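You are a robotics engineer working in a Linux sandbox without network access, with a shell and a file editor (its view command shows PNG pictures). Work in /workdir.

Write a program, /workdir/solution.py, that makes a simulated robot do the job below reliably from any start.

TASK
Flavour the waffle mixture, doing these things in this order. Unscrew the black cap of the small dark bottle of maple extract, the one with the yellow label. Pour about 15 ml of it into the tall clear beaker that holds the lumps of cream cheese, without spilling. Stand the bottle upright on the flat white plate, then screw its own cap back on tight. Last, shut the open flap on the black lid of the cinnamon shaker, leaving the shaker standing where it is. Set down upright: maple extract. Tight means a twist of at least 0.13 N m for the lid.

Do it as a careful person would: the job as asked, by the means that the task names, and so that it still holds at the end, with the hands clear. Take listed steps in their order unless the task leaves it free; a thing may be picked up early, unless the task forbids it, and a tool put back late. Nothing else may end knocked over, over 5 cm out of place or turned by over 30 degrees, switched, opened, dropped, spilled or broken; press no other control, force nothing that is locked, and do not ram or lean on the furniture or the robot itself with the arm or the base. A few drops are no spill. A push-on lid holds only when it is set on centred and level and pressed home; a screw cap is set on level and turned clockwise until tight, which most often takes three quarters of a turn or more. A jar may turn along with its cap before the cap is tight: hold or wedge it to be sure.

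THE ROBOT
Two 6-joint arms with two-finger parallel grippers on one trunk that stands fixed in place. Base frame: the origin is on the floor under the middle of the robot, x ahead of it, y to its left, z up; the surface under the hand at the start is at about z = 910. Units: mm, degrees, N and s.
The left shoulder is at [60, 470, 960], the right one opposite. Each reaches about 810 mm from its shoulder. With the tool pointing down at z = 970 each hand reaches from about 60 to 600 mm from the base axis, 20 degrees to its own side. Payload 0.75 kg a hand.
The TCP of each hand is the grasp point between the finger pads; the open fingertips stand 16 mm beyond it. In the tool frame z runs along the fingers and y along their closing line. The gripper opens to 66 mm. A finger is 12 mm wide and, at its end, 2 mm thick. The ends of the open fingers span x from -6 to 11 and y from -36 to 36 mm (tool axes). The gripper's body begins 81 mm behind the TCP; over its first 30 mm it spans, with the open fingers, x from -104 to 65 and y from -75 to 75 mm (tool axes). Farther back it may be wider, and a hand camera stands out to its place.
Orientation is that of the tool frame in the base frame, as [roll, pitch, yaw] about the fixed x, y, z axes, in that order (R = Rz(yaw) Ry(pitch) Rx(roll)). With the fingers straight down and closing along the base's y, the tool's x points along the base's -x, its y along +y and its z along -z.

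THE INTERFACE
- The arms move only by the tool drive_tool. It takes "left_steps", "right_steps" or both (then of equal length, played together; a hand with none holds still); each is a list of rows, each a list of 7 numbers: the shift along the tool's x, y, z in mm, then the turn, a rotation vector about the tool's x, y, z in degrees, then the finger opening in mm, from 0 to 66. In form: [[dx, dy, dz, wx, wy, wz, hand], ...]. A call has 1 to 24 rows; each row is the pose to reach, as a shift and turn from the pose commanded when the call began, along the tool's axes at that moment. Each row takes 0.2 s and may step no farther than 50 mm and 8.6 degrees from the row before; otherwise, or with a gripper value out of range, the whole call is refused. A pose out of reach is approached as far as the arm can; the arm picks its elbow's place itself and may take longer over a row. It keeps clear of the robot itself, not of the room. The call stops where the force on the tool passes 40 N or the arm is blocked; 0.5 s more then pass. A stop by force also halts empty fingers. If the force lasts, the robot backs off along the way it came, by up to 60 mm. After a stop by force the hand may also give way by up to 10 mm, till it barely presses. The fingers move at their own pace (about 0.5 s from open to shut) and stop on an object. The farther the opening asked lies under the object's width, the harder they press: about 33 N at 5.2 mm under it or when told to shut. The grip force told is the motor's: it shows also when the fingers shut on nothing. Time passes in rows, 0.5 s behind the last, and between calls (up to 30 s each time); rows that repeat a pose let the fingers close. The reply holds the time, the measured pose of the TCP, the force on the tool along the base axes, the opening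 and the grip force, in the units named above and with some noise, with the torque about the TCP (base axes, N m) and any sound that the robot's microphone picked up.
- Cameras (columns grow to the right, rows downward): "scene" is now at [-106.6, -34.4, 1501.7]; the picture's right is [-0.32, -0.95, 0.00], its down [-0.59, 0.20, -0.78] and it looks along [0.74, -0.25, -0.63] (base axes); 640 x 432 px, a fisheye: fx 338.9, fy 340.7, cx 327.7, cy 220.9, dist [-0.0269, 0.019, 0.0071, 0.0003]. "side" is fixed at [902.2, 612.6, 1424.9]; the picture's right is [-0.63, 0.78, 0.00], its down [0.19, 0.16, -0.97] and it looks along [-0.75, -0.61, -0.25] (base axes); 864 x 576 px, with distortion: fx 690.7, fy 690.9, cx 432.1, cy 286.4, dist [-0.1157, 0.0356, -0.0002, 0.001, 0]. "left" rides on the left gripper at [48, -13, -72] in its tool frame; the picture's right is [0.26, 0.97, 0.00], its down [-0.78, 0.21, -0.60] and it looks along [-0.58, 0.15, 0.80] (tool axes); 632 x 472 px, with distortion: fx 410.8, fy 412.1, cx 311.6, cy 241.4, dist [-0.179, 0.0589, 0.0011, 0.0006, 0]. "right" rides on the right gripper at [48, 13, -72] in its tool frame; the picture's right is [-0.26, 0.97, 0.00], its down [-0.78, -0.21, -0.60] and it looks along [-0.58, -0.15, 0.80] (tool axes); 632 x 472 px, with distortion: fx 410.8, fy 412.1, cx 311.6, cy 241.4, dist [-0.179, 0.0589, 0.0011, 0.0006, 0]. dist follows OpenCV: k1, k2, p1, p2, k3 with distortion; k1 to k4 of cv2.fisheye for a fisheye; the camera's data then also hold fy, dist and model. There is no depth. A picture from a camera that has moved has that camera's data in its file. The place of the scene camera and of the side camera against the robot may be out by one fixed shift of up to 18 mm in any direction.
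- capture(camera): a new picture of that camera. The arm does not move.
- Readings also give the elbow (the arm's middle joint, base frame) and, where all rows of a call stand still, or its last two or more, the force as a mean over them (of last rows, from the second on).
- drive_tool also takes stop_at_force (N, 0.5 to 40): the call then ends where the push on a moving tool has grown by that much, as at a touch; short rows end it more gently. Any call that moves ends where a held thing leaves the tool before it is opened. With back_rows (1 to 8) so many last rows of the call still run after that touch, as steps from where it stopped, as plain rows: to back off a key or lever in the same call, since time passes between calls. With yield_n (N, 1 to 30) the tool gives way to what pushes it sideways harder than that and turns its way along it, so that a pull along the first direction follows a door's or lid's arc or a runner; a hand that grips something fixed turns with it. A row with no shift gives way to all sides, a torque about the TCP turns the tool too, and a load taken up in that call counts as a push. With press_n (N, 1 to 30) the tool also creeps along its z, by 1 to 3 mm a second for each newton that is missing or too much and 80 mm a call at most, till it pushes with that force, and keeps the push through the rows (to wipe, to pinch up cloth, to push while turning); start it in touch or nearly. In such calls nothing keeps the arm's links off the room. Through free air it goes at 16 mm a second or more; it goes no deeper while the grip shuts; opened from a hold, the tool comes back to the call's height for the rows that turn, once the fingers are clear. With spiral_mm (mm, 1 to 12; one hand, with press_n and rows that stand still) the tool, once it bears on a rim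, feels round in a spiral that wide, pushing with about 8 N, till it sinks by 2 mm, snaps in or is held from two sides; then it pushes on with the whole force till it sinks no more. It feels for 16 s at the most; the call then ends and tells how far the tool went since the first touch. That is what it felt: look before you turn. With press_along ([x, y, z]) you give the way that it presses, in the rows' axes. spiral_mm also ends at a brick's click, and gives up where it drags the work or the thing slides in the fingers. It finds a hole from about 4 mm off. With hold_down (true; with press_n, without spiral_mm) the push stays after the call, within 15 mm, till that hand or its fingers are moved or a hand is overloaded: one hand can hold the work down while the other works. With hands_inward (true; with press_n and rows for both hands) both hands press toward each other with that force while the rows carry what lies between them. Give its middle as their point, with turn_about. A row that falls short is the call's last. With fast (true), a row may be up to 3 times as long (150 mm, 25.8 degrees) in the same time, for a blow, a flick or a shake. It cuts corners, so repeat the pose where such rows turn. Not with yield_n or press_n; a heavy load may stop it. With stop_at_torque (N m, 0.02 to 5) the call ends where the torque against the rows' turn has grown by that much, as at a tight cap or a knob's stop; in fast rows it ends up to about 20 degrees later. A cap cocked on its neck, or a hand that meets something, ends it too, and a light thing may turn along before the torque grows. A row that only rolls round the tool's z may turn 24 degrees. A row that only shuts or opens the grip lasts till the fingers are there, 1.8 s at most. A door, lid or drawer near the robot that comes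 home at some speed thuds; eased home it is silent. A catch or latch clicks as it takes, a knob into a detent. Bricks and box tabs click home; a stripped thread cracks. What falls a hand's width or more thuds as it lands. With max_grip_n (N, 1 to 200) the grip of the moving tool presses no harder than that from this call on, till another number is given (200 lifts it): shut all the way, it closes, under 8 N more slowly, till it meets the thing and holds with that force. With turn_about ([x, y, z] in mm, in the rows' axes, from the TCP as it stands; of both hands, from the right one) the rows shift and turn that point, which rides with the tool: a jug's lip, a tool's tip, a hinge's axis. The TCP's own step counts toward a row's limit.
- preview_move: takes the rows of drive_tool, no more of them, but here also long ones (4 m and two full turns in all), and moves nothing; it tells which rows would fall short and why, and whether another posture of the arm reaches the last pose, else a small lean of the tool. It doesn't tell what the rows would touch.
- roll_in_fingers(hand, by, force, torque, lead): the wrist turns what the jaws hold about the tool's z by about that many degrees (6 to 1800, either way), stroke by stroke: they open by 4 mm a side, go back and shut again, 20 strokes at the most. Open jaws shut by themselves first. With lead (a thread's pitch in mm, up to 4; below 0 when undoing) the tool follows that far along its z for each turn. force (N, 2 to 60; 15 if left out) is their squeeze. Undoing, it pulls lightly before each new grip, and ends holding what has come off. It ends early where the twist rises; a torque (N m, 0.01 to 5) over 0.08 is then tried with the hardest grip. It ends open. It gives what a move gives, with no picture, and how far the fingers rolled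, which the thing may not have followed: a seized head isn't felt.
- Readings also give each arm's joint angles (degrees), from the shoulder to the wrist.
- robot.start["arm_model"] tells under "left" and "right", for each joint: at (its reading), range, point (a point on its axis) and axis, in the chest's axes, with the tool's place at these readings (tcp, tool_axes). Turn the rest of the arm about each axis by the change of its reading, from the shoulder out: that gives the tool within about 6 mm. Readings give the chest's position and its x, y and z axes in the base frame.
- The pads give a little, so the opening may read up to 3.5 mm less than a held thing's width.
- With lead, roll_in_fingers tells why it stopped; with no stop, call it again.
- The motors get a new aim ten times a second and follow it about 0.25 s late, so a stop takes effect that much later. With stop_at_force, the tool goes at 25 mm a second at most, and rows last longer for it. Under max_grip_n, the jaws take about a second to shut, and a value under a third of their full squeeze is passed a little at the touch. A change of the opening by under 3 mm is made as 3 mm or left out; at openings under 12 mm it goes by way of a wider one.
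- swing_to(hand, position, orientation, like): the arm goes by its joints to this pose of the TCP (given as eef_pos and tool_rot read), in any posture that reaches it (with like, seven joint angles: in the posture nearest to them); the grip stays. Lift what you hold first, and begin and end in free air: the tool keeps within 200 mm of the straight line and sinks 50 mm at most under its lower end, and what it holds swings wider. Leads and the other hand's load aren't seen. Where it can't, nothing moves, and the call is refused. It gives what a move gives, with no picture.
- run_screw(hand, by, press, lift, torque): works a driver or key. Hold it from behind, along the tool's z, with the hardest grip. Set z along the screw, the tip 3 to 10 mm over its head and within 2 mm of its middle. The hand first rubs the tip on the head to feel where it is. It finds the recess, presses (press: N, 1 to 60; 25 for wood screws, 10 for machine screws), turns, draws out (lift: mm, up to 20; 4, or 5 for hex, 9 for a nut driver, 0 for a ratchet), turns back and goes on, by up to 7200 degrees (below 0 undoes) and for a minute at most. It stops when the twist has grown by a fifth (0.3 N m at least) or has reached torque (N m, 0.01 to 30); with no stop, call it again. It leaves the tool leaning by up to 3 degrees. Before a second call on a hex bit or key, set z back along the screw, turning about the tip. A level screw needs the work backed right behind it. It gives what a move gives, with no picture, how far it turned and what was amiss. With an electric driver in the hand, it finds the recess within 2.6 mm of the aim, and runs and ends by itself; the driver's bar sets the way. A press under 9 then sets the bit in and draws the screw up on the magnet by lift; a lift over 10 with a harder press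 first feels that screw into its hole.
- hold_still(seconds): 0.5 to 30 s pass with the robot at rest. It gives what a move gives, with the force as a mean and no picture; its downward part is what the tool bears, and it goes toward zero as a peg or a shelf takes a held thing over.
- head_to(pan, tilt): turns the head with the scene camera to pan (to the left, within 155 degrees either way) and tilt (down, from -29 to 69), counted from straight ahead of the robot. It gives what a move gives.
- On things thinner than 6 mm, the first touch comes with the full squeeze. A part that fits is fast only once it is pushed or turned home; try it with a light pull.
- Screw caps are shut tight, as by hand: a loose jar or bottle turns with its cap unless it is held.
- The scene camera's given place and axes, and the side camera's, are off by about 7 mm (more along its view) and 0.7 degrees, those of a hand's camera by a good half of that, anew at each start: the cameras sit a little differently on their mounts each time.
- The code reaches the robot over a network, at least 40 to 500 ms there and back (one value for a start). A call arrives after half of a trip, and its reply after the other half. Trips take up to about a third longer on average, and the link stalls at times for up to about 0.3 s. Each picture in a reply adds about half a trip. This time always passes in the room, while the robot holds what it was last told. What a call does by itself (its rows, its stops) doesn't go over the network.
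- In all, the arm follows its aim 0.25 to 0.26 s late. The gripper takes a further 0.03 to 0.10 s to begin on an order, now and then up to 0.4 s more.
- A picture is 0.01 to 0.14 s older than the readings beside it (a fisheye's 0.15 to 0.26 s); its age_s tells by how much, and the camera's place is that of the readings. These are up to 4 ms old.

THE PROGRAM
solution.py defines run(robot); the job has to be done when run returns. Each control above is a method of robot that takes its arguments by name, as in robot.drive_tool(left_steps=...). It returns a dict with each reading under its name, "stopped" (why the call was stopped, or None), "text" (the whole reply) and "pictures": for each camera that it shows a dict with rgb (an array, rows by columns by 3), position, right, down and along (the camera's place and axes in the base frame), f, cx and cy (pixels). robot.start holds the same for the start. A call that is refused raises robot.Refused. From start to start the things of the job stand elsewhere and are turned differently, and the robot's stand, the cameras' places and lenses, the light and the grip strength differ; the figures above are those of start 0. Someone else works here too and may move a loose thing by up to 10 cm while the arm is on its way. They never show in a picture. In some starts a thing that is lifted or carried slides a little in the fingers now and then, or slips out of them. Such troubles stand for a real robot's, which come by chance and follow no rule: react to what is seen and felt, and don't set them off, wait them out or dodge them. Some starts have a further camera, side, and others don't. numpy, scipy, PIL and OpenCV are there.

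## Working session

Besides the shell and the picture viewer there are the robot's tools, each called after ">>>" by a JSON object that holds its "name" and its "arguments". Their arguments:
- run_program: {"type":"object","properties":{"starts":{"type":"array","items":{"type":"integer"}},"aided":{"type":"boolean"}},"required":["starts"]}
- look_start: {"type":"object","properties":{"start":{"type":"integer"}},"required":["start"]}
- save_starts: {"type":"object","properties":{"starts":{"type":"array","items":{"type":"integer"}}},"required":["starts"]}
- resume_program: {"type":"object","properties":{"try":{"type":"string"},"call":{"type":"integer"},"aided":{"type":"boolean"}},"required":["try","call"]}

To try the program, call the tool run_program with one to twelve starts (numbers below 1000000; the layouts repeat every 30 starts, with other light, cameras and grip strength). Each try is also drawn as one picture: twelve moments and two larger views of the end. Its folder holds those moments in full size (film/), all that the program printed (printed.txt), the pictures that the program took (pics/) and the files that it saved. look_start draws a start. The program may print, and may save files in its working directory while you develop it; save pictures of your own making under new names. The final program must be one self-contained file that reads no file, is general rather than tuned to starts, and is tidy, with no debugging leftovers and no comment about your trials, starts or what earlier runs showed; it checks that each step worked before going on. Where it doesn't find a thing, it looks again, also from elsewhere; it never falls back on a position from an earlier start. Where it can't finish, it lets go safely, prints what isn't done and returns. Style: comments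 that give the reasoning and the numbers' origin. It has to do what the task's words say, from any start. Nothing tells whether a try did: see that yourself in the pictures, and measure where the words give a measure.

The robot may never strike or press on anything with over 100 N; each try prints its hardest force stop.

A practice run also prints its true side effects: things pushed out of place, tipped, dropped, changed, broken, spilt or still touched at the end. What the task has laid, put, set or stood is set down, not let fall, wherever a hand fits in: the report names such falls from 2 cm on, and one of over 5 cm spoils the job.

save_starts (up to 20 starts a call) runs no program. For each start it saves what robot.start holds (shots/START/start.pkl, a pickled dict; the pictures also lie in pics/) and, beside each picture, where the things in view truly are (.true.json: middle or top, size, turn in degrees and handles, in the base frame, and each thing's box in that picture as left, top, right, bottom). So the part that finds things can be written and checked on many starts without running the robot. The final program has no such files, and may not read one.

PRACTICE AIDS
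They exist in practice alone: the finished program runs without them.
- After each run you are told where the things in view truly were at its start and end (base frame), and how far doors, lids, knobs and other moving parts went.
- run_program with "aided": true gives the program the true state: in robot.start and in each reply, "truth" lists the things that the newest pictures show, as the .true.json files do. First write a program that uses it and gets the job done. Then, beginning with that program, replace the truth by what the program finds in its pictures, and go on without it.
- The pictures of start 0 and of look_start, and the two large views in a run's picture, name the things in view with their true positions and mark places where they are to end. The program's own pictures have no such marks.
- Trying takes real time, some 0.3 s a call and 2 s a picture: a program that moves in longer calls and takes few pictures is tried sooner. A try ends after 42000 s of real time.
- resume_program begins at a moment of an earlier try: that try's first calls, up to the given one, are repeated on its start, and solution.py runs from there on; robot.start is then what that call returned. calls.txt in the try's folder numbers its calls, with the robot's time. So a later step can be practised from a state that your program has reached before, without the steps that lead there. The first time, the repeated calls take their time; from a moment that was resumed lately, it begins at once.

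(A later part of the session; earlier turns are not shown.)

```bash
cd /workdir; cat src/d_job.py
```

```text
# --------------------------------------------------------------------------------------- job

# Each thing with the least score that it has in the scene camera's pictures.
THINGS = {"bottle": (CAPPED, 0.35), "beaker": (BEAKER, 0.35), "plate": (PLATE, 0.45), "shaker": (SHAKER, 0.45)}
HEAD = (-8.0, 47.0)  # pan and tilt that take in all that the arms can reach
CAP_WIDTH, NECK_WIDTH = 23.0, 17.5
# TCP over the bottle's foot, to hold cap or neck as deep as the shoulder lets the fingertips go.
TOP_GRIP, NECK_GRIP = 90.0, 91.5
BODY_GRIP = 30.0  # the same for the left hand, which has to leave room for the right one
# The hands meet between the shoulders and short of the counter, where nothing can be in the way.
STATION = np.array([110.0, -40.0, 1085.0])
CARRY = 1090.0  # TCP height at which a hanging bottle clears what lies on the counter
# What lies about on the counter, as one vast cylinder: its side is the nearest that the edge comes.
CLUTTER = (9200.0, 0.0, 9000.0, COUNTER + 55)
WOUND, UNWOUND = 165.0, -165.0  # the right wrist's roll at either end of a stroke
WRIST_DOWN, WRIST_UP = np.array([0, 0, 0, 0, 45, 0]), np.array([0, 0, 0, 0, -45, 0])
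# The left TCP from the rim's middle while it pours. The mouth, 61 mm from the TCP, and the bottle's
# shoulder, which might drip, are then over the opening, and the bottle stays 8 mm off the spout.
POUR_SIDE, POUR_HEIGHT, HOVER = 72.0, 42.0, 75.0
CAP_GRIP = 19.0  # TCP over the counter to pick the cap up, which leaves 3 mm under the fingertips
PRESS = 32.0  # as hard as the stop at 40 N allows, with the joints' friction in the reading
FINGERTIP = np.array([1.0, 0.0, 16.0])
READY_ROLL = 35.0  # with the hand's pitch a tilt of 45 degrees; a full bottle runs from about 65


class Job:
    def __init__(self, robot):
        self.link = Link(robot)
        self.left, self.right = Arm(self.link, "left"), Arm(self.link, "right")
        self.home = {arm: arm.order for arm in (self.left, self.right)}
        self.seen = {}  # where the scene camera last saw each thing's foot
        self.bias = np.zeros(3)  # from there to where the right hand finds it
        self.spot = None  # a bare place on the counter
        self.hanging = self.held = None  # the load of the right and of the left hand, in its tool's axes
        self.cap = self.stood = None  # where the cap and the open bottle were set down
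        # As the cap came off: both arms' joints, the right TCP over the bottle's foot, and the left load.
        self.station = self.grip_height = self.held_at_first = None

    # ---- finding things

    def place(self, name):
        return self.seen[name] + self.bias

    def sight(self, view, name):
        shape, least = THINGS[name]

        def allowed(feet):
            """Within the arms' reach; this leaves out the white bowl and the bottles by the wall."""
            by_right_hand = np.linalg.norm((feet - self.right.shoulder)[:, :2], axis=1) < 640
            ahead = np.linalg.norm(feet[:, :2], axis=1) < 760
            return (feet[:, 0] > 200) & (by_right_hand | (ahead & (name != "plate")))

        found = view.find(shape, [450, -180, COUNTER], 680, lean=0.5, rise=0, allowed=allowed)
        if found.score > least:
            self.seen[name] = at_height(found.foot, COUNTER)
        return found.score > least

    def survey(self, *needed):
        """Look for all things; for those needed, again with the head turned if they don't show."""
        view = self.link.look("scene")
        missing = [name for name in THINGS if not self.sight(view, name) and name in needed]
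        for pan, tilt in ((0, 0), (20, 5), (-20, -8)) if missing else ():
            self.link.call("head_to", pan=HEAD[0] + pan, tilt=HEAD[1] + tilt)
            self.link.call("hold_still", seconds=0.5)
            other = self.link.look("scene")
            missing = [name for name in missing if not self.sight(other, name)]
        if missing:
            raise Trouble(f"cannot find the {missing[0]}")
        return view

    def tall_things(self):
        return [(*self.place("beaker")[:2], BEAKER_RADIUS, COUNTER + BEAKER_HEIGHT),
                (*self.place("shaker")[:2], SHAKER_RADIUS, COUNTER + SHAKER_HEIGHT + FLAP_LENGTH)]

    def travel(self, arm, tcp, axes, near=None, also=(), **how):
        arm.travel(arm.needed(tcp, axes, near), [CLUTTER, *self.tall_things(), *also], **how)

    def go_home(self, arm, also=()):
        arm.travel(self.home[arm], [CLUTTER, *self.tall_things(), *also])

    def bare_spot(self, view):
        """The place in easy reach of the right hand with the most plain, pale counter round it.
        The spot chosen before stays while it has room for the open fingers."""
        x, y = np.meshgrid(np.arange(150, 700, 4.0), np.arange(-850, -50, 4.0))
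        grid = np.stack([x, y, np.full_like(x, COUNTER)], -1)
        light = np.nan_to_num(view.at(view.light, grid - self.bias))
        plain = (light > 0.5) & (cv2.morphologyEx(light, cv2.MORPH_GRADIENT, np.ones((3, 3))) < 0.07)
        room = 4 * cv2.distanceTransform(np.pad(plain, 1).astype(np.uint8), cv2.DIST_L2, 5)[1:-1, 1:-1]
        # The rolling gripper sweeps 128 mm; it has to miss the beaker and a bottle on the plate.
        for name, berth in (("plate", 130), ("beaker", 170), ("shaker", 140)):
            room = np.minimum(room, np.linalg.norm(grid - self.place(name), axis=-1) - berth)
        if self.spot is None or room.flat[np.argmin(np.linalg.norm(grid - self.spot, axis=-1))] < 35:
            reach = np.linalg.norm((grid - self.right.shoulder)[..., :2], axis=-1)
            remote = np.abs(reach - 380) + 0.3 * np.linalg.norm(grid - self.place("plate"), axis=-1)
            worth = np.where((reach > 320) & (reach < 485), np.minimum(room, 80) - 0.05 * remote, 0)
            if worth.max() < 20:
                raise Trouble("no bare place on the counter")
            self.spot = grid.reshape(-1, 3)[np.argmax(worth)]
        return self.spot

    # ---- the bottle in the right hand

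    def down(self, point, roll=0.0):
        return aim(self.right.azimuth(point), 90, roll)

    def grasp_poses(self, foot, axes):
        """Two poses to look from, on the camera's side, the grasp, and the lift. The middle of the
        pads, 8 mm beyond the TCP, meets the same height however the tool is pitched."""
        grasp = foot + UP * (TOP_GRIP - 8) - 8 * axes[:, 2]
        lifted = at_height(grasp + 30 * unit(flat(self.right.shoulder - foot)), CARRY)
        return [grasp + axes @ [30, 0, -95], grasp + axes @ [10, 0, -45], grasp, lifted]

    def choose_grasp(self, foot):
        """Straight down if it can be; else pitched and turned as little as reach and room ask."""
        arm, options = self.right, []
        ways = ([(90, 0, roll) for roll in range(-135, 136, 45)]
                + [(pitch, swerve, 0) for pitch in (75, 60, 45) for swerve in range(-60, 61, 15)])
        for pitch, swerve, roll in ways:
            axes = aim(arm.azimuth(foot) + swerve, pitch, roll)
            postures = [arm.posture(tcp, axes, self.home[arm]) for tcp in self.grasp_poses(foot, axes)]
            if all(joints is not None and joints[2] > 36 and joints[4] > 15 for joints in postures):
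                room = arm.clearance(np.array(postures), self.tall_things()).min()
                awkward = (90 - pitch) / 5 + (abs(swerve) + abs(roll) / 3) / 15
                options.append((min(room, 35) - awkward, room, axes))
        _, room, axes = max(options, key=lambda option: option[0], default=(0, 0, None))
        if room < 5:
            raise Trouble("no room or reach to take the bottle")
        return axes

    def close_in(self):
        """Bring the open fingers round the cap, looking before each step; None if it is lost."""
        arm = self.right
        for _ in range(4):
            foot = self.place("bottle")
            axes = self.choose_grasp(foot)
            self.travel(arm, self.grasp_poses(foot, axes)[0], axes, self.home[arm],
                        [(*foot[:2], BOTTLE_RADIUS, COUNTER + CAPPED_HEIGHT)])
            in_sight = self.sight(self.link.look("scene"), "bottle")
            if norm(self.place("bottle") - foot) > 15:
                continue
            found = arm.look().find(CAPPED, foot, 50, rise=20)
            if found.score < 0.15:
                return None
            found = arm.plumb(found)
            if in_sight:  # both cameras saw it at once, so their difference holds for all things
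                self.bias = flat(found.foot - self.seen["bottle"])
            self.seen["bottle"] = at_height(found.foot, COUNTER) - self.bias
            if norm(flat(found.foot - foot)) < 15:
                break
        else:
            return None
        for step, within in ((1, 3), (2, 1.5), (2, 1.5)):
            tcp = self.grasp_poses(found.foot, axes)[step]
            if norm(tcp - arm.tcp) < 2.5:
                break
            arm.go(tcp, axes, within, speed=80)
            found = arm.look().find(CAPPED, found.foot, 12)
            if found.score < 0.15:
                return None
            found = arm.plumb(found)
        if in_sight and norm(flat(found.foot - self.place("bottle"))) < 20:
            self.bias = flat(found.foot - self.seen["bottle"])
        return found

    def pick_bottle(self):
        arm = self.right
        self.survey("bottle")
        found = self.close_in()
        if not found:
            return False
        arm.set_fingers(0)
        arm.check_hold(CAP_WIDTH)
        self.hang(found)
        away = unit(flat(found.foot - self.place("beaker")))
        arm.go(arm.tcp + 20 * UP + 5 * away, arm.axes, within=10, speed=50)
        arm.check_hold(CAP_WIDTH)
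        arm.go(self.grasp_poses(at_height(found.foot, COUNTER), arm.axes)[3], arm.axes, within=10, speed=80)
        return True

    def start_over(self):
        """Open the right hand and take it out of the scene camera's way."""
        arm = self.right
        arm.set_fingers(OPEN)
        if arm.tcp[2] < COUNTER + CAPPED_HEIGHT + 40:
            arm.go(arm.tcp + arm.axes @ [10, 0, -45], arm.axes, within=10)
        self.go_home(arm)

    def hang(self, bottle):
        self.hanging = self.right.in_hand(bottle)
        self.right.load = [(*self.hanging.point(height), 24) for height in (18, 48)]

    def hang_cap(self, below):
        self.hanging, self.right.load = Found(below * UP, -UP, 1.0), [(0, 0, 8, 14)]

    def set_down(self, spot, look_again):
        """Stand what the right hand holds on a spot, which look_again() tells anew from above it."""
        arm = self.right

        def pose(height):
            axes = self.down(spot) @ between(self.hanging.axis, -UP)
            return spot + UP * height - axes @ self.hanging.foot, axes

        for _ in range(4):
            height = next((h for h in range(90, 40, -10) if arm.posture(*pose(h)) is not None), 40)
            self.travel(arm, *pose(height), speed=120)
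            spot, before = look_again(), spot
            if norm(spot - before) < 30:
                break
        else:
            raise Trouble("the place to set down on keeps changing")
        # The hand is truly up to 12 mm lower than it reads, and the load may have slid down.
        arm.go(*pose(28), speed=80)
        if not arm.lower(48):
            raise Trouble("found no ground to set down on")
        stood = arm.in_room(self.hanging).foot
        arm.set_fingers(arm.gap + 14)
        return stood

    def set_aside(self):
        return self.set_down(self.spot, lambda: self.bare_spot(self.survey()))

    def withdraw(self, distance=45.0):
        arm = self.right
        arm.go(arm.tcp - distance * arm.axes[:, 2], arm.axes, within=10, speed=80)
        arm.set_fingers(OPEN)

    def fetch_bottle(self):
        """Unscrewing is a roll of the wrist, so the cap has to be held from straight above.
        A bottle that allows only a slanted grip is first moved to a better place."""
        self.link.call("head_to", pan=HEAD[0], tilt=HEAD[1])
        self.link.call("hold_still", seconds=0.5)
        self.bare_spot(self.survey(*THINGS))
        for _ in range(8):
            try:
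                if not self.pick_bottle():
                    self.start_over()
                elif self.right.axes[2, 2] > -0.99:
                    self.set_aside()
                    self.withdraw(80)
                else:
                    self.travel(self.right, STATION, self.down(STATION, WOUND), speed=120)
                    return self.right.check_hold(CAP_WIDTH)
            except Slipped:
                self.start_over()
        raise Trouble("cannot get hold of the bottle")

    # ---- two hands at the station

    def hand_to_left(self):
        left, right = self.left, self.right
        bottle = right.in_room(self.hanging)
        axes = aim(left.azimuth(STATION), 0)
        # The wrist bends up for a level hand so near the shoulder. The arm turns first, folded.
        ready = left.needed(bottle.point(BODY_GRIP) - 100 * axes[:, 2], axes, WRIST_UP)
        left.travel(np.r_[ready[0], self.home[left][1:]], [CLUTTER, *self.tall_things()])
        left.swing(ready)
        for back, reach in ((50, 35), (0, 12), (0, 8)):
            bottle = left.look().find(LABELLED, bottle.foot, reach, bottle.axis, lean=4, rise=reach)
            if bottle.score < 0.2:
                raise Trouble("the left hand cannot see the bottle")
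            level = between(UP, bottle.axis) @ axes
            left.go(bottle.point(BODY_GRIP) - back * level[:, 2], level, within=4 if back else 2, speed=80)
        left.set_fingers(0)
        if not left.holds(2 * BOTTLE_RADIUS):
            raise Trouble("the left hand has missed the bottle")
        self.held = Found(np.array([BODY_GRIP, 0, 0]), np.array([-1.0, 0, 0]), 1.0)
        left.load = [(-height, 0, 0, 22) for height in (-12, 15, 42)]

    def look_at_held(self):
        """How the bottle lies in the left hand."""
        left = self.left
        for _ in range(2):
            believed = left.in_room(self.held)
            bottle = left.look().find(LABELLED, believed.foot, 12, believed.axis, lean=5, rise=15)
            if bottle.score > 0.2 and left.holds(2 * BOTTLE_RADIUS):
                self.held = left.in_hand(bottle)
                return self.held
        raise Trouble("the left hand has lost the bottle")

    def mend_grip(self):
        """The bottle may have slid in the right hand, which has to hold the cap deep and in line."""
        right = self.right
        for _ in range(3):
            believed = right.in_room(self.hanging)
            bottle = right.look().find(CAPPED, believed.foot - 6 * UP, 12, believed.axis, lean=3, rise=16)
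            if bottle.score < 0.2:
                return
            self.hang(bottle)
            if norm(bottle.point(TOP_GRIP) - right.tcp) < 4:
                return
            right.set_fingers(CAP_WIDTH + 15)
            right.go(bottle.point(TOP_GRIP), between(right.axes[:, 2], -bottle.axis) @ right.axes, within=1.5, speed=40)
            right.set_fingers(0)
            self.hang(bottle)

    def unscrew(self):
        left, right = self.left, self.right
        self.mend_grip()
        self.grip_height = (right.tcp - right.in_room(self.hanging).foot)[2]
        for _ in range(4):
            right.shift(2 * UP, UNWOUND - right.order[5], turn=50)
            self.station = {arm: arm.joints for arm in (left, right)}
            # A cap that is off lets the hands part; one still on its thread takes the bottle along.
            apart, order = right.tcp[2] - left.tcp[2], right.order
            right.go(right.tcp + 22 * UP, right.axes, within=30, speed=30)
            if right.tcp[2] - left.tcp[2] > apart + 13 and right.holds(CAP_WIDTH):
                self.hang_cap(16)
                self.held_at_first = self.look_at_held()
                return
            right.drive(order, speed=30)
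            right.set_fingers(CAP_WIDTH + 15)
            right.roll_to(WOUND)
            right.set_fingers(0)
        raise Trouble("the cap does not come off")

    def park_cap(self):
        self.right.go(self.right.tcp + 30 * UP, self.right.axes, within=10)
        self.cap = at_height(self.set_aside(), COUNTER)
        self.withdraw(90)

    def open_bottle(self):
        self.fetch_bottle()
        self.hand_to_left()
        self.unscrew()
        self.park_cap()
```

```bash
cd /workdir; cat src/e_pour.py src/f_cap.py src/g_flap.py src/h_run.py
```

```text
    # ---- pouring

    def pour_pose(self, rim, height):
        """The left hand beside a rim, where rolling it tips the bottle's mouth over the opening."""
        left = self.left
        azimuth = left.azimuth(rim + POUR_SIDE * heading(left.azimuth(rim) + 90))
        beside = rim + POUR_SIDE * heading(azimuth + 90) - 6 * heading(azimuth)
        for pitch in (30, 25, 20):  # steeper keeps the gripper's body higher; flatter reaches farther
            if left.posture(beside + UP * HOVER + 30 * heading(azimuth), aim(azimuth, pitch), WRIST_DOWN) is not None:
                break
        return beside + UP * height, aim(azimuth, pitch)

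    def line_up(self):
        """Bring the bottle over the rim. Each arm is up to 20 mm wrong about its own place, so the
        right hand's camera measures from bottle to beaker in one picture. Gives that camera's close
        view of the beaker's floor with the beaker, or None if the beaker is not where it was."""
        left, right = self.left, self.right
        self.survey("beaker")
        foot = self.place("beaker")
        tcp, axes = self.pour_pose(foot + UP * BEAKER_HEIGHT, HOVER)
        self.travel(left, tcp, axes, WRIST_DOWN, speed=120)
        axes = axes @ matrix(UP * READY_ROLL)
        left.go(tcp, axes, within=10)
        self.survey()
        if norm(self.place("beaker") - foot) > 20:
            return None
        azimuth = right.azimuth(foot)
        # The camera sits to one side, so this much aside it has the beaker between the fingers.
        aside = 1.6 * right.eye[1] * heading(azimuth + 90)
        self.travel(right, at_height(foot - 200 * heading(azimuth) + aside, 1075), aim(azimuth, 48), self.home[right])
        for reach in (50, 15, 15, 15, 15, 15, 15):
            view, believed = right.look(), left.in_room(self.held)
            beaker = view.find(BEAKER, foot, reach, lean=2, rise=20)
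            bottle = view.find(LABELLED, believed.foot, 45, believed.axis, lean=5, rise=30)
            if beaker.score < 0.4 or bottle.score < 0.25:
                return None
            foot = beaker.foot
            miss = self.pour_pose(beaker.point(BEAKER_HEIGHT), POUR_HEIGHT)[0] - bottle.point(BODY_GRIP)
            if norm(flat(miss)) < 6 and abs(miss[2]) < 4:
                break
            left.go(left.tcp + (flat(miss) if norm(flat(miss)) > 15 else miss), axes, within=2.5, speed=60)
        else:
            return None
        right.go(at_height(foot - 155 * heading(azimuth) + aside, COUNTER + 65), aim(azimuth, 52), within=8)
        self.link.call("hold_still", seconds=1)  # later pictures are compared with this one
        view = right.look()
        beaker = view.find(BEAKER, foot, 15, lean=2, rise=15)
        return (view, beaker) if beaker.score > 0.4 and norm(flat(beaker.foot - foot)) < 12 else None

    def tilt(self):
        return math.degrees(math.acos(self.left.in_room(self.held).axis[2]))

    def tip(self, degrees):
        if not self.left.drive(self.left.order + self.left.rolled(degrees), turn=20, rest=2):
            raise Trouble("the left hand was stopped while it poured")

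    def dose(self, view, beaker):
        """Tip the bottle bit by bit while the extract gathers under the cheese. How full the bottle
        is only decides when it begins to run. 15 ml stand 4 mm deep, too little to read against the
        cheese; but the pool closes over the floor, 66 mm wide, at about 13 ml, and a step gives 2."""
        wall = np.array([ring(34, height, range(-65, 66)) for height in np.arange(10, 34, 0.25)])
        wall = beaker.foot + wall @ view.frame(beaker.foot, beaker.axis)
        empty = view.at(view.light, wall)
        in_sight = np.isfinite(empty).all(0)
        if in_sight.mean() < 0.5:
            raise Trouble("cannot see the beaker's floor")

        def dark_band():
            """All along the front wall, how many mm have turned dark."""
            now = self.right.look()
            return 0.25 * (now.at(now.light, wall) < 0.55 * empty).sum(0)[in_sight]

        self.tip(20)
        while (band := dark_band()).mean() < 0.3:
            if self.tilt() > 110:
                raise Trouble("nothing has reached the beaker")
            self.tip(3)
        onset = self.tilt()
        # The floor closes 6 to 9 degrees after the first drops; 12 would be 20 ml at the least.
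        while np.percentile(band, 10) < 3 and self.tilt() < onset + 11:
            self.tip(2 if self.tilt() < onset + 3 and band.mean() < 2 else 1.2)
            band = dark_band()
        self.tip(1.2)
        return dark_band

    def pour(self):
        left, right = self.left, self.right
        left.go(left.tcp + 110 * UP, left.axes, within=10, speed=100)
        for _ in range(4):
            if sight := self.line_up():
                break
            left.go(at_height(left.tcp, COUNTER + BEAKER_HEIGHT + HOVER), left.axes, within=10, speed=60)
            self.go_home(right)
        else:
            raise Trouble("cannot line the bottle up with the beaker")
        ready = left.order
        try:
            dark_band = self.dose(*sight)
            self.link.call("hold_still", seconds=0.5)
        finally:
            left.drive(ready)
            left.go(left.tcp + UP * (HOVER - POUR_HEIGHT), left.axes @ matrix(UP * -READY_ROLL), within=10, speed=60)
        if np.percentile(dark_band(), 25) < 3:
            raise Trouble("too little has reached the beaker")

    # ---- back to the right hand and onto the plate

    def hand_back(self):
        """Both arms return to the postures in which the cap came off; their errors are then the
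        same, and only a slip of the bottle since has to be made up for."""
        left, right = self.left, self.right
        self.go_home(right)
        tcp, axes = left.forward(self.station[left])[:2]
        mouth = tcp + axes @ self.held_at_first.point(BOTTLE_HEIGHT)
        self.travel(left, tcp + 110 * UP, axes, WRIST_UP, speed=120)
        for _ in range(3):
            self.look_at_held()
            level = between(left.axes @ self.held.axis, axes @ self.held_at_first.axis) @ left.axes
            left.go(mouth - level @ self.held.point(BOTTLE_HEIGHT), level, within=2, speed=80)
            neck, down = right.forward(self.station[right])[:2]
            # The cap had risen by 2 mm, and the pads' middle lies 2 mm along the tool's x.
            neck = (neck + left.in_room(self.held).point(BOTTLE_HEIGHT) - mouth
                    + UP * (NECK_GRIP - self.grip_height - 2) - 2 * down[:, 0])
            self.travel(right, neck + 65 * UP, down, self.station[right], [(*neck[:2], 40, neck[2])])
            right.go(neck, down, within=1.5, speed=60)
            right.set_fingers(0)
            if right.holds(NECK_WIDTH):
                break
            self.withdraw(65)
        else:
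            raise Trouble("the right hand cannot take the bottle back")
        self.hang(right.in_room(Found(np.array([2, 0, NECK_GRIP]), -UP, 1.0)))
        self.release_left()

    def release_left(self):
        left = self.left
        left.set_fingers(OPEN)
        left.go(left.tcp - 100 * left.axes[:, 2], left.axes, within=10, speed=80)
        left.swing(np.r_[left.joints[0], self.home[left][1:]])
        self.go_home(left)

    def plate_spot(self, foot):
        """The plate's middle; if that is at the end of the hand's reach, a nearer part of its floor."""
        inward = flat(self.right.shoulder - foot)
        return at_height(foot + unit(inward) * np.clip(norm(inward) - 490, 0, 25), COUNTER + PLATE_FLOOR)

    def look_at_plate(self):
        self.survey("plate")
        foot = self.place("plate")
        if norm(flat(foot - self.right.tcp)) < 60:
            rim = self.right.look().find(PLATE_RIM, foot, 30, lean=1, rise=10)
            foot = rim.foot if rim.score > 0.35 else foot
        return self.plate_spot(foot)

    def stand_on_plate(self):
        self.hand_back()
        self.stood = self.set_down(self.plate_spot(self.place("plate")), self.look_at_plate)
        self.withdraw(50)

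    # ---- the cap goes back on

    def seek(self, name, shape, near, height, roll, also):
        """Find a thing from above with the right hand's camera, all round if it has been moved."""
        arm = self.right
        for reach, turn in ((25, roll), (130, 0), (130, 120), (130, -120)):
            axes = self.down(near, turn)
            rise = next((h for h in range(60, 0, -10) if reach > 25
                         and arm.posture(near + UP * (height + h), axes) is not None), 0)
            self.travel(arm, near + UP * (height + rise), axes, also=also, speed=120)
            found = arm.look().find(shape, near, reach, lean=2, rise=12)
            if found.score > 0.2:
                return found
        raise Trouble(f"cannot find the {name} again")

    def bottle_in_way(self):
        return [(*self.stood[:2], BOTTLE_RADIUS, self.stood[2] + CAPPED_HEIGHT)]

    def pick_cap(self):
        """Two grips, a quarter turn apart, slide the cap onto the axis that the wrist rolls about."""
        arm = self.right
        for _ in range(4):
            cap = self.seek("cap", CAP, self.cap, 90, 0, self.bottle_in_way())
            self.cap = at_height(cap.foot, self.cap[2])
            if norm(flat(cap.foot - arm.tcp)) > 25:
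                continue
            axes = self.down(cap.foot)
            arm.go(cap.foot + 45 * UP, axes, within=2, speed=80)
            cap = arm.look().find(CAP, cap.foot, 10, lean=1, rise=6)
            if cap.score < 0.3:
                continue
            arm.go(cap.foot + UP * CAP_GRIP, axes, within=1.2, speed=40)
            arm.set_fingers(0)
            if arm.holds(CAP_WIDTH):
                arm.set_fingers(CAP_WIDTH + 10)
                arm.roll_to(arm.order[5] - 90)
                arm.set_fingers(0)
            if arm.holds(CAP_WIDTH):
                self.hang_cap(arm.tcp[2] - cap.foot[2])
                with contextlib.suppress(Slipped):
                    arm.go(arm.tcp + 20 * UP, arm.axes, within=10, speed=50)
                    arm.go(arm.tcp + 50 * UP, arm.axes, within=10, speed=80)
                    return arm.check_hold(CAP_WIDTH)
            arm.set_fingers(OPEN)
        raise Trouble("cannot pick the cap up")

    def find_mouth(self):
        """With the cap hovering over it, and the wrist rolled as it will be to set the cap on, since
        the hand sags toward its heavy side. Also notes whether the cap has slid in the fingers."""
        arm, height = self.right, BOTTLE_HEIGHT + CAP_HEIGHT + 25
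        for _ in range(5):
            bottle = self.seek("bottle", UNCAPPED, self.stood, height, UNWOUND, self.bottle_in_way())
            lean, bottle = norm(bottle.axis[:2]), arm.plumb(bottle)
            self.stood = at_height(bottle.foot, self.stood[2])
            if norm(flat(bottle.foot - arm.tcp)) < 5 and lean < 0.03:
                break
        arm.check_hold(CAP_WIDTH)
        cap = arm.in_room(self.hanging)
        cap = arm.in_hand(arm.look().find(CAP_TOP, cap.foot - 4 * UP, 3, cap.axis, lean=2, rise=10))
        if cap.score > 0.3:  # the line of sight is surer than the distance, so it is cut with the axis
            sight = cap.point(CAP_HEIGHT) - arm.eye
            self.hang_cap(arm.eye[2] - sight[2] * (arm.eye[:2] @ sight[:2]) / (sight[:2] @ sight[:2]) + CAP_HEIGHT)
        return bottle.point(BOTTLE_HEIGHT)

    def set_cap_on(self):
        """The cap has little over a millimetre of play. Where it lands on the lip, it is lifted and
        tried beside; it is on when it has sunk over the neck, which it does by 9 to 12 mm."""
        arm = self.right
        for start in (0, 45, 90, 135):
            mouth = self.find_mouth()
            axes, depth = self.down(mouth, UNWOUND), self.hanging.foot[2]
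            for nudge in [0 * UP] + [1.6 * heading(start + angle) for angle in (0, 180, 90, 270)]:
                landing = arm.needed(mouth + nudge + depth * UP, axes)

                def on_arc(height):
                    """The pose from which the shoulder alone brings the cap to its landing."""
                    return arm.forward(landing - height * arm.shoulder_step())[:2]

                arm.go(*on_arc(16), within=3, speed=40)
                arm.sink_to(mouth[2] + depth + 6)
                over = max(arm.tcp[2] - depth - mouth[2], 4)
                arm.trim(*on_arc(over), 0.6)
                arm.lower(over + 16, by_shoulder=True)
                if mouth[2] + depth - arm.tcp[2] > 5:
                    return arm.trim(at_height(mouth, arm.tcp[2]), axes, 1.5)
            arm.go(*on_arc(25), within=5, speed=40)
        raise Trouble("the cap does not go onto the neck")

    def screw_stroke(self, force):
        """Turn clockwise while pressing down, then let go. Tells whether the twist was 0.11 N m or
        more over 160 degrees; a cap that still runs on its thread takes 0.05 at most."""
        arm = self.right
        resting, twists, tight = arm.order, [], False
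        for _ in range(3):
            arm.bear_down(force)
        while arm.order[5] < WOUND - 1 and not tight:
            if arm.bear_down(force, min(40, WOUND - arm.order[5])):
                twists.append(arm.read("wrist_torque")[2])
            tight = len(twists) > 3 and np.mean(twists[-4:]) > 0.11
        arm.drive(np.r_[resting[:5], arm.joints[5]], speed=40)
        arm.set_fingers(OPEN)
        return tight

    def screw_tight(self):
        """The left hand seldom reaches the plate. Pressed onto it with 30 N, the bottle slips only
        at about 0.2 N m, so a cap that takes it along is tight. The first stroke is a light one."""
        arm = self.right
        self.screw_stroke(12)
        for _ in range(4):
            arm.roll_to(UNWOUND)
            for _ in range(3):
                bottle = self.see_capped()
                if norm(bottle.point(TOP_GRIP) - arm.tcp) < 2 and arm.axes[2, 2] < -0.9995:
                    break
                arm.go(bottle.point(TOP_GRIP), self.down(bottle.foot, UNWOUND), within=1.5, speed=40)
            arm.set_fingers(0)
            if self.screw_stroke(PRESS):
                return
        raise Trouble("the cap does not tighten")

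    def see_capped(self):
        bottle = self.right.look().find(CAPPED, self.stood, 25)
        if bottle.score < 0.2:
            raise Trouble("the capped bottle does not stand where it should")
        bottle = self.right.plumb(bottle)
        self.stood = bottle.foot
        return bottle

    def cap_bottle(self):
        self.pick_cap()
        self.set_cap_on()
        self.screw_tight()
        self.withdraw(45)
        self.see_capped()
        self.go_home(self.right, self.bottle_in_way())

    # ---- the shaker

    def look_at_lid(self):
        """The lid's middle, the way to its open half, and the tool's axes. Pitched, and rolled to
        have its camera on top, the hand looks straight down and reaches farthest."""
        arm = self.left
        for _ in range(4):
            self.survey("shaker")
            lid = self.place("shaker") + UP * SHAKER_HEIGHT
            azimuth = arm.azimuth(lid)
            axes = next((axes for axes in (aim(azimuth, pitch, -165) for pitch in (55, 45))
                         if arm.posture(lid + 90 * UP + 50 * heading(azimuth), axes) is not None), aim(azimuth, 35, -165))
            for height, reach in ((90, 60), (55, 15)):
                self.travel(arm, lid + height * UP - axes @ FINGERTIP, axes, self.home[arm])
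                view = arm.look()
                found = view.find(LID, lid, reach, lean=2, rise=reach / 3 + 5)
                lid = found.foot
                if found.score < 0.3:
                    break
            else:
                # The open half is a brown sieve; the rest is black.
                angles = np.arange(0, 360, 10)
                r, g, _ = view.at(view.rgb, lid + np.array([ring(radius, -2, angles) for radius in range(10, 25, 2)])).T
                brown = np.nan_to_num(r - g).mean(1) @ [heading(angle) for angle in angles]
                return lid, unit(brown), axes
            self.go_home(arm)
        raise Trouble("the left hand cannot see the shaker")

    def shut_flap(self):
        """The flap is hinged across the lid's middle. The shut fingers come down behind it, fold it
        over and press near its edge, which is still over the shaker's foot, till it clicks."""
        arm = self.left
        for edge in (19, 22, 16):
            lid, forward, axes = self.look_at_lid()
            arm.set_fingers(0)
            for ahead, height in ((-25, 50), (-25, 24), (edge, 22)):
                arm.go(lid + ahead * forward + UP * height - axes @ FINGERTIP, axes, within=2.5, speed=50)
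            self.link.heard.clear()
            arm.lower(32)
            for force in (10, 18, 26, 32, 32):
                if "click" in self.link.heard or not arm.bear_down(force):
                    break
            arm.go(lid + edge * forward + UP * 60 - axes @ FINGERTIP, axes, within=10, speed=60)
            arm.set_fingers(OPEN)
            if "click" in self.link.heard:
                return self.go_home(arm)
        raise Trouble("the flap does not click shut")

    # ---- giving up

    def let_go(self):
        """Set down on the bare spot whatever is held, and take both hands clear."""
        left, right = self.left, self.right
        if left.joints[4] < 0 and self.held_at_first is None:  # at the station, with the cap still on
            right.set_fingers(0)
            self.release_left()
        for last_load in (False, True):
            if right.load and right.gap > NECK_WIDTH / 2:
                self.set_aside()
            self.start_over()
            if last_load or not left.load or left.gap < NECK_WIDTH / 2:
                break
            self.hand_back()
        self.go_home(left)


def run(robot):
    job = Job(robot)
    steps = [("unscrew the cap", job.open_bottle), ("pour 15 ml into the beaker", job.pour),
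             ("stand the bottle on the plate", job.stand_on_plate), ("screw the cap on tight", job.cap_bottle),
             ("shut the shaker's flap", job.shut_flap)]
    for number, (name, step) in enumerate(steps):
        try:
            step()
        except (Trouble, robot.Refused) as trouble:
            print(f"Not done: {name}: {trouble}.")
            if step == job.pour:  # the bottle is best put away and shut all the same
                continue
            for name, _ in steps[number + 1:]:
                print(f"Not done: {name}.")
            try:
                job.let_go()
            except (Trouble, robot.Refused) as trouble:
                print(f"The hands stay as they are, rather than drop anything: {trouble}.")
            return
```

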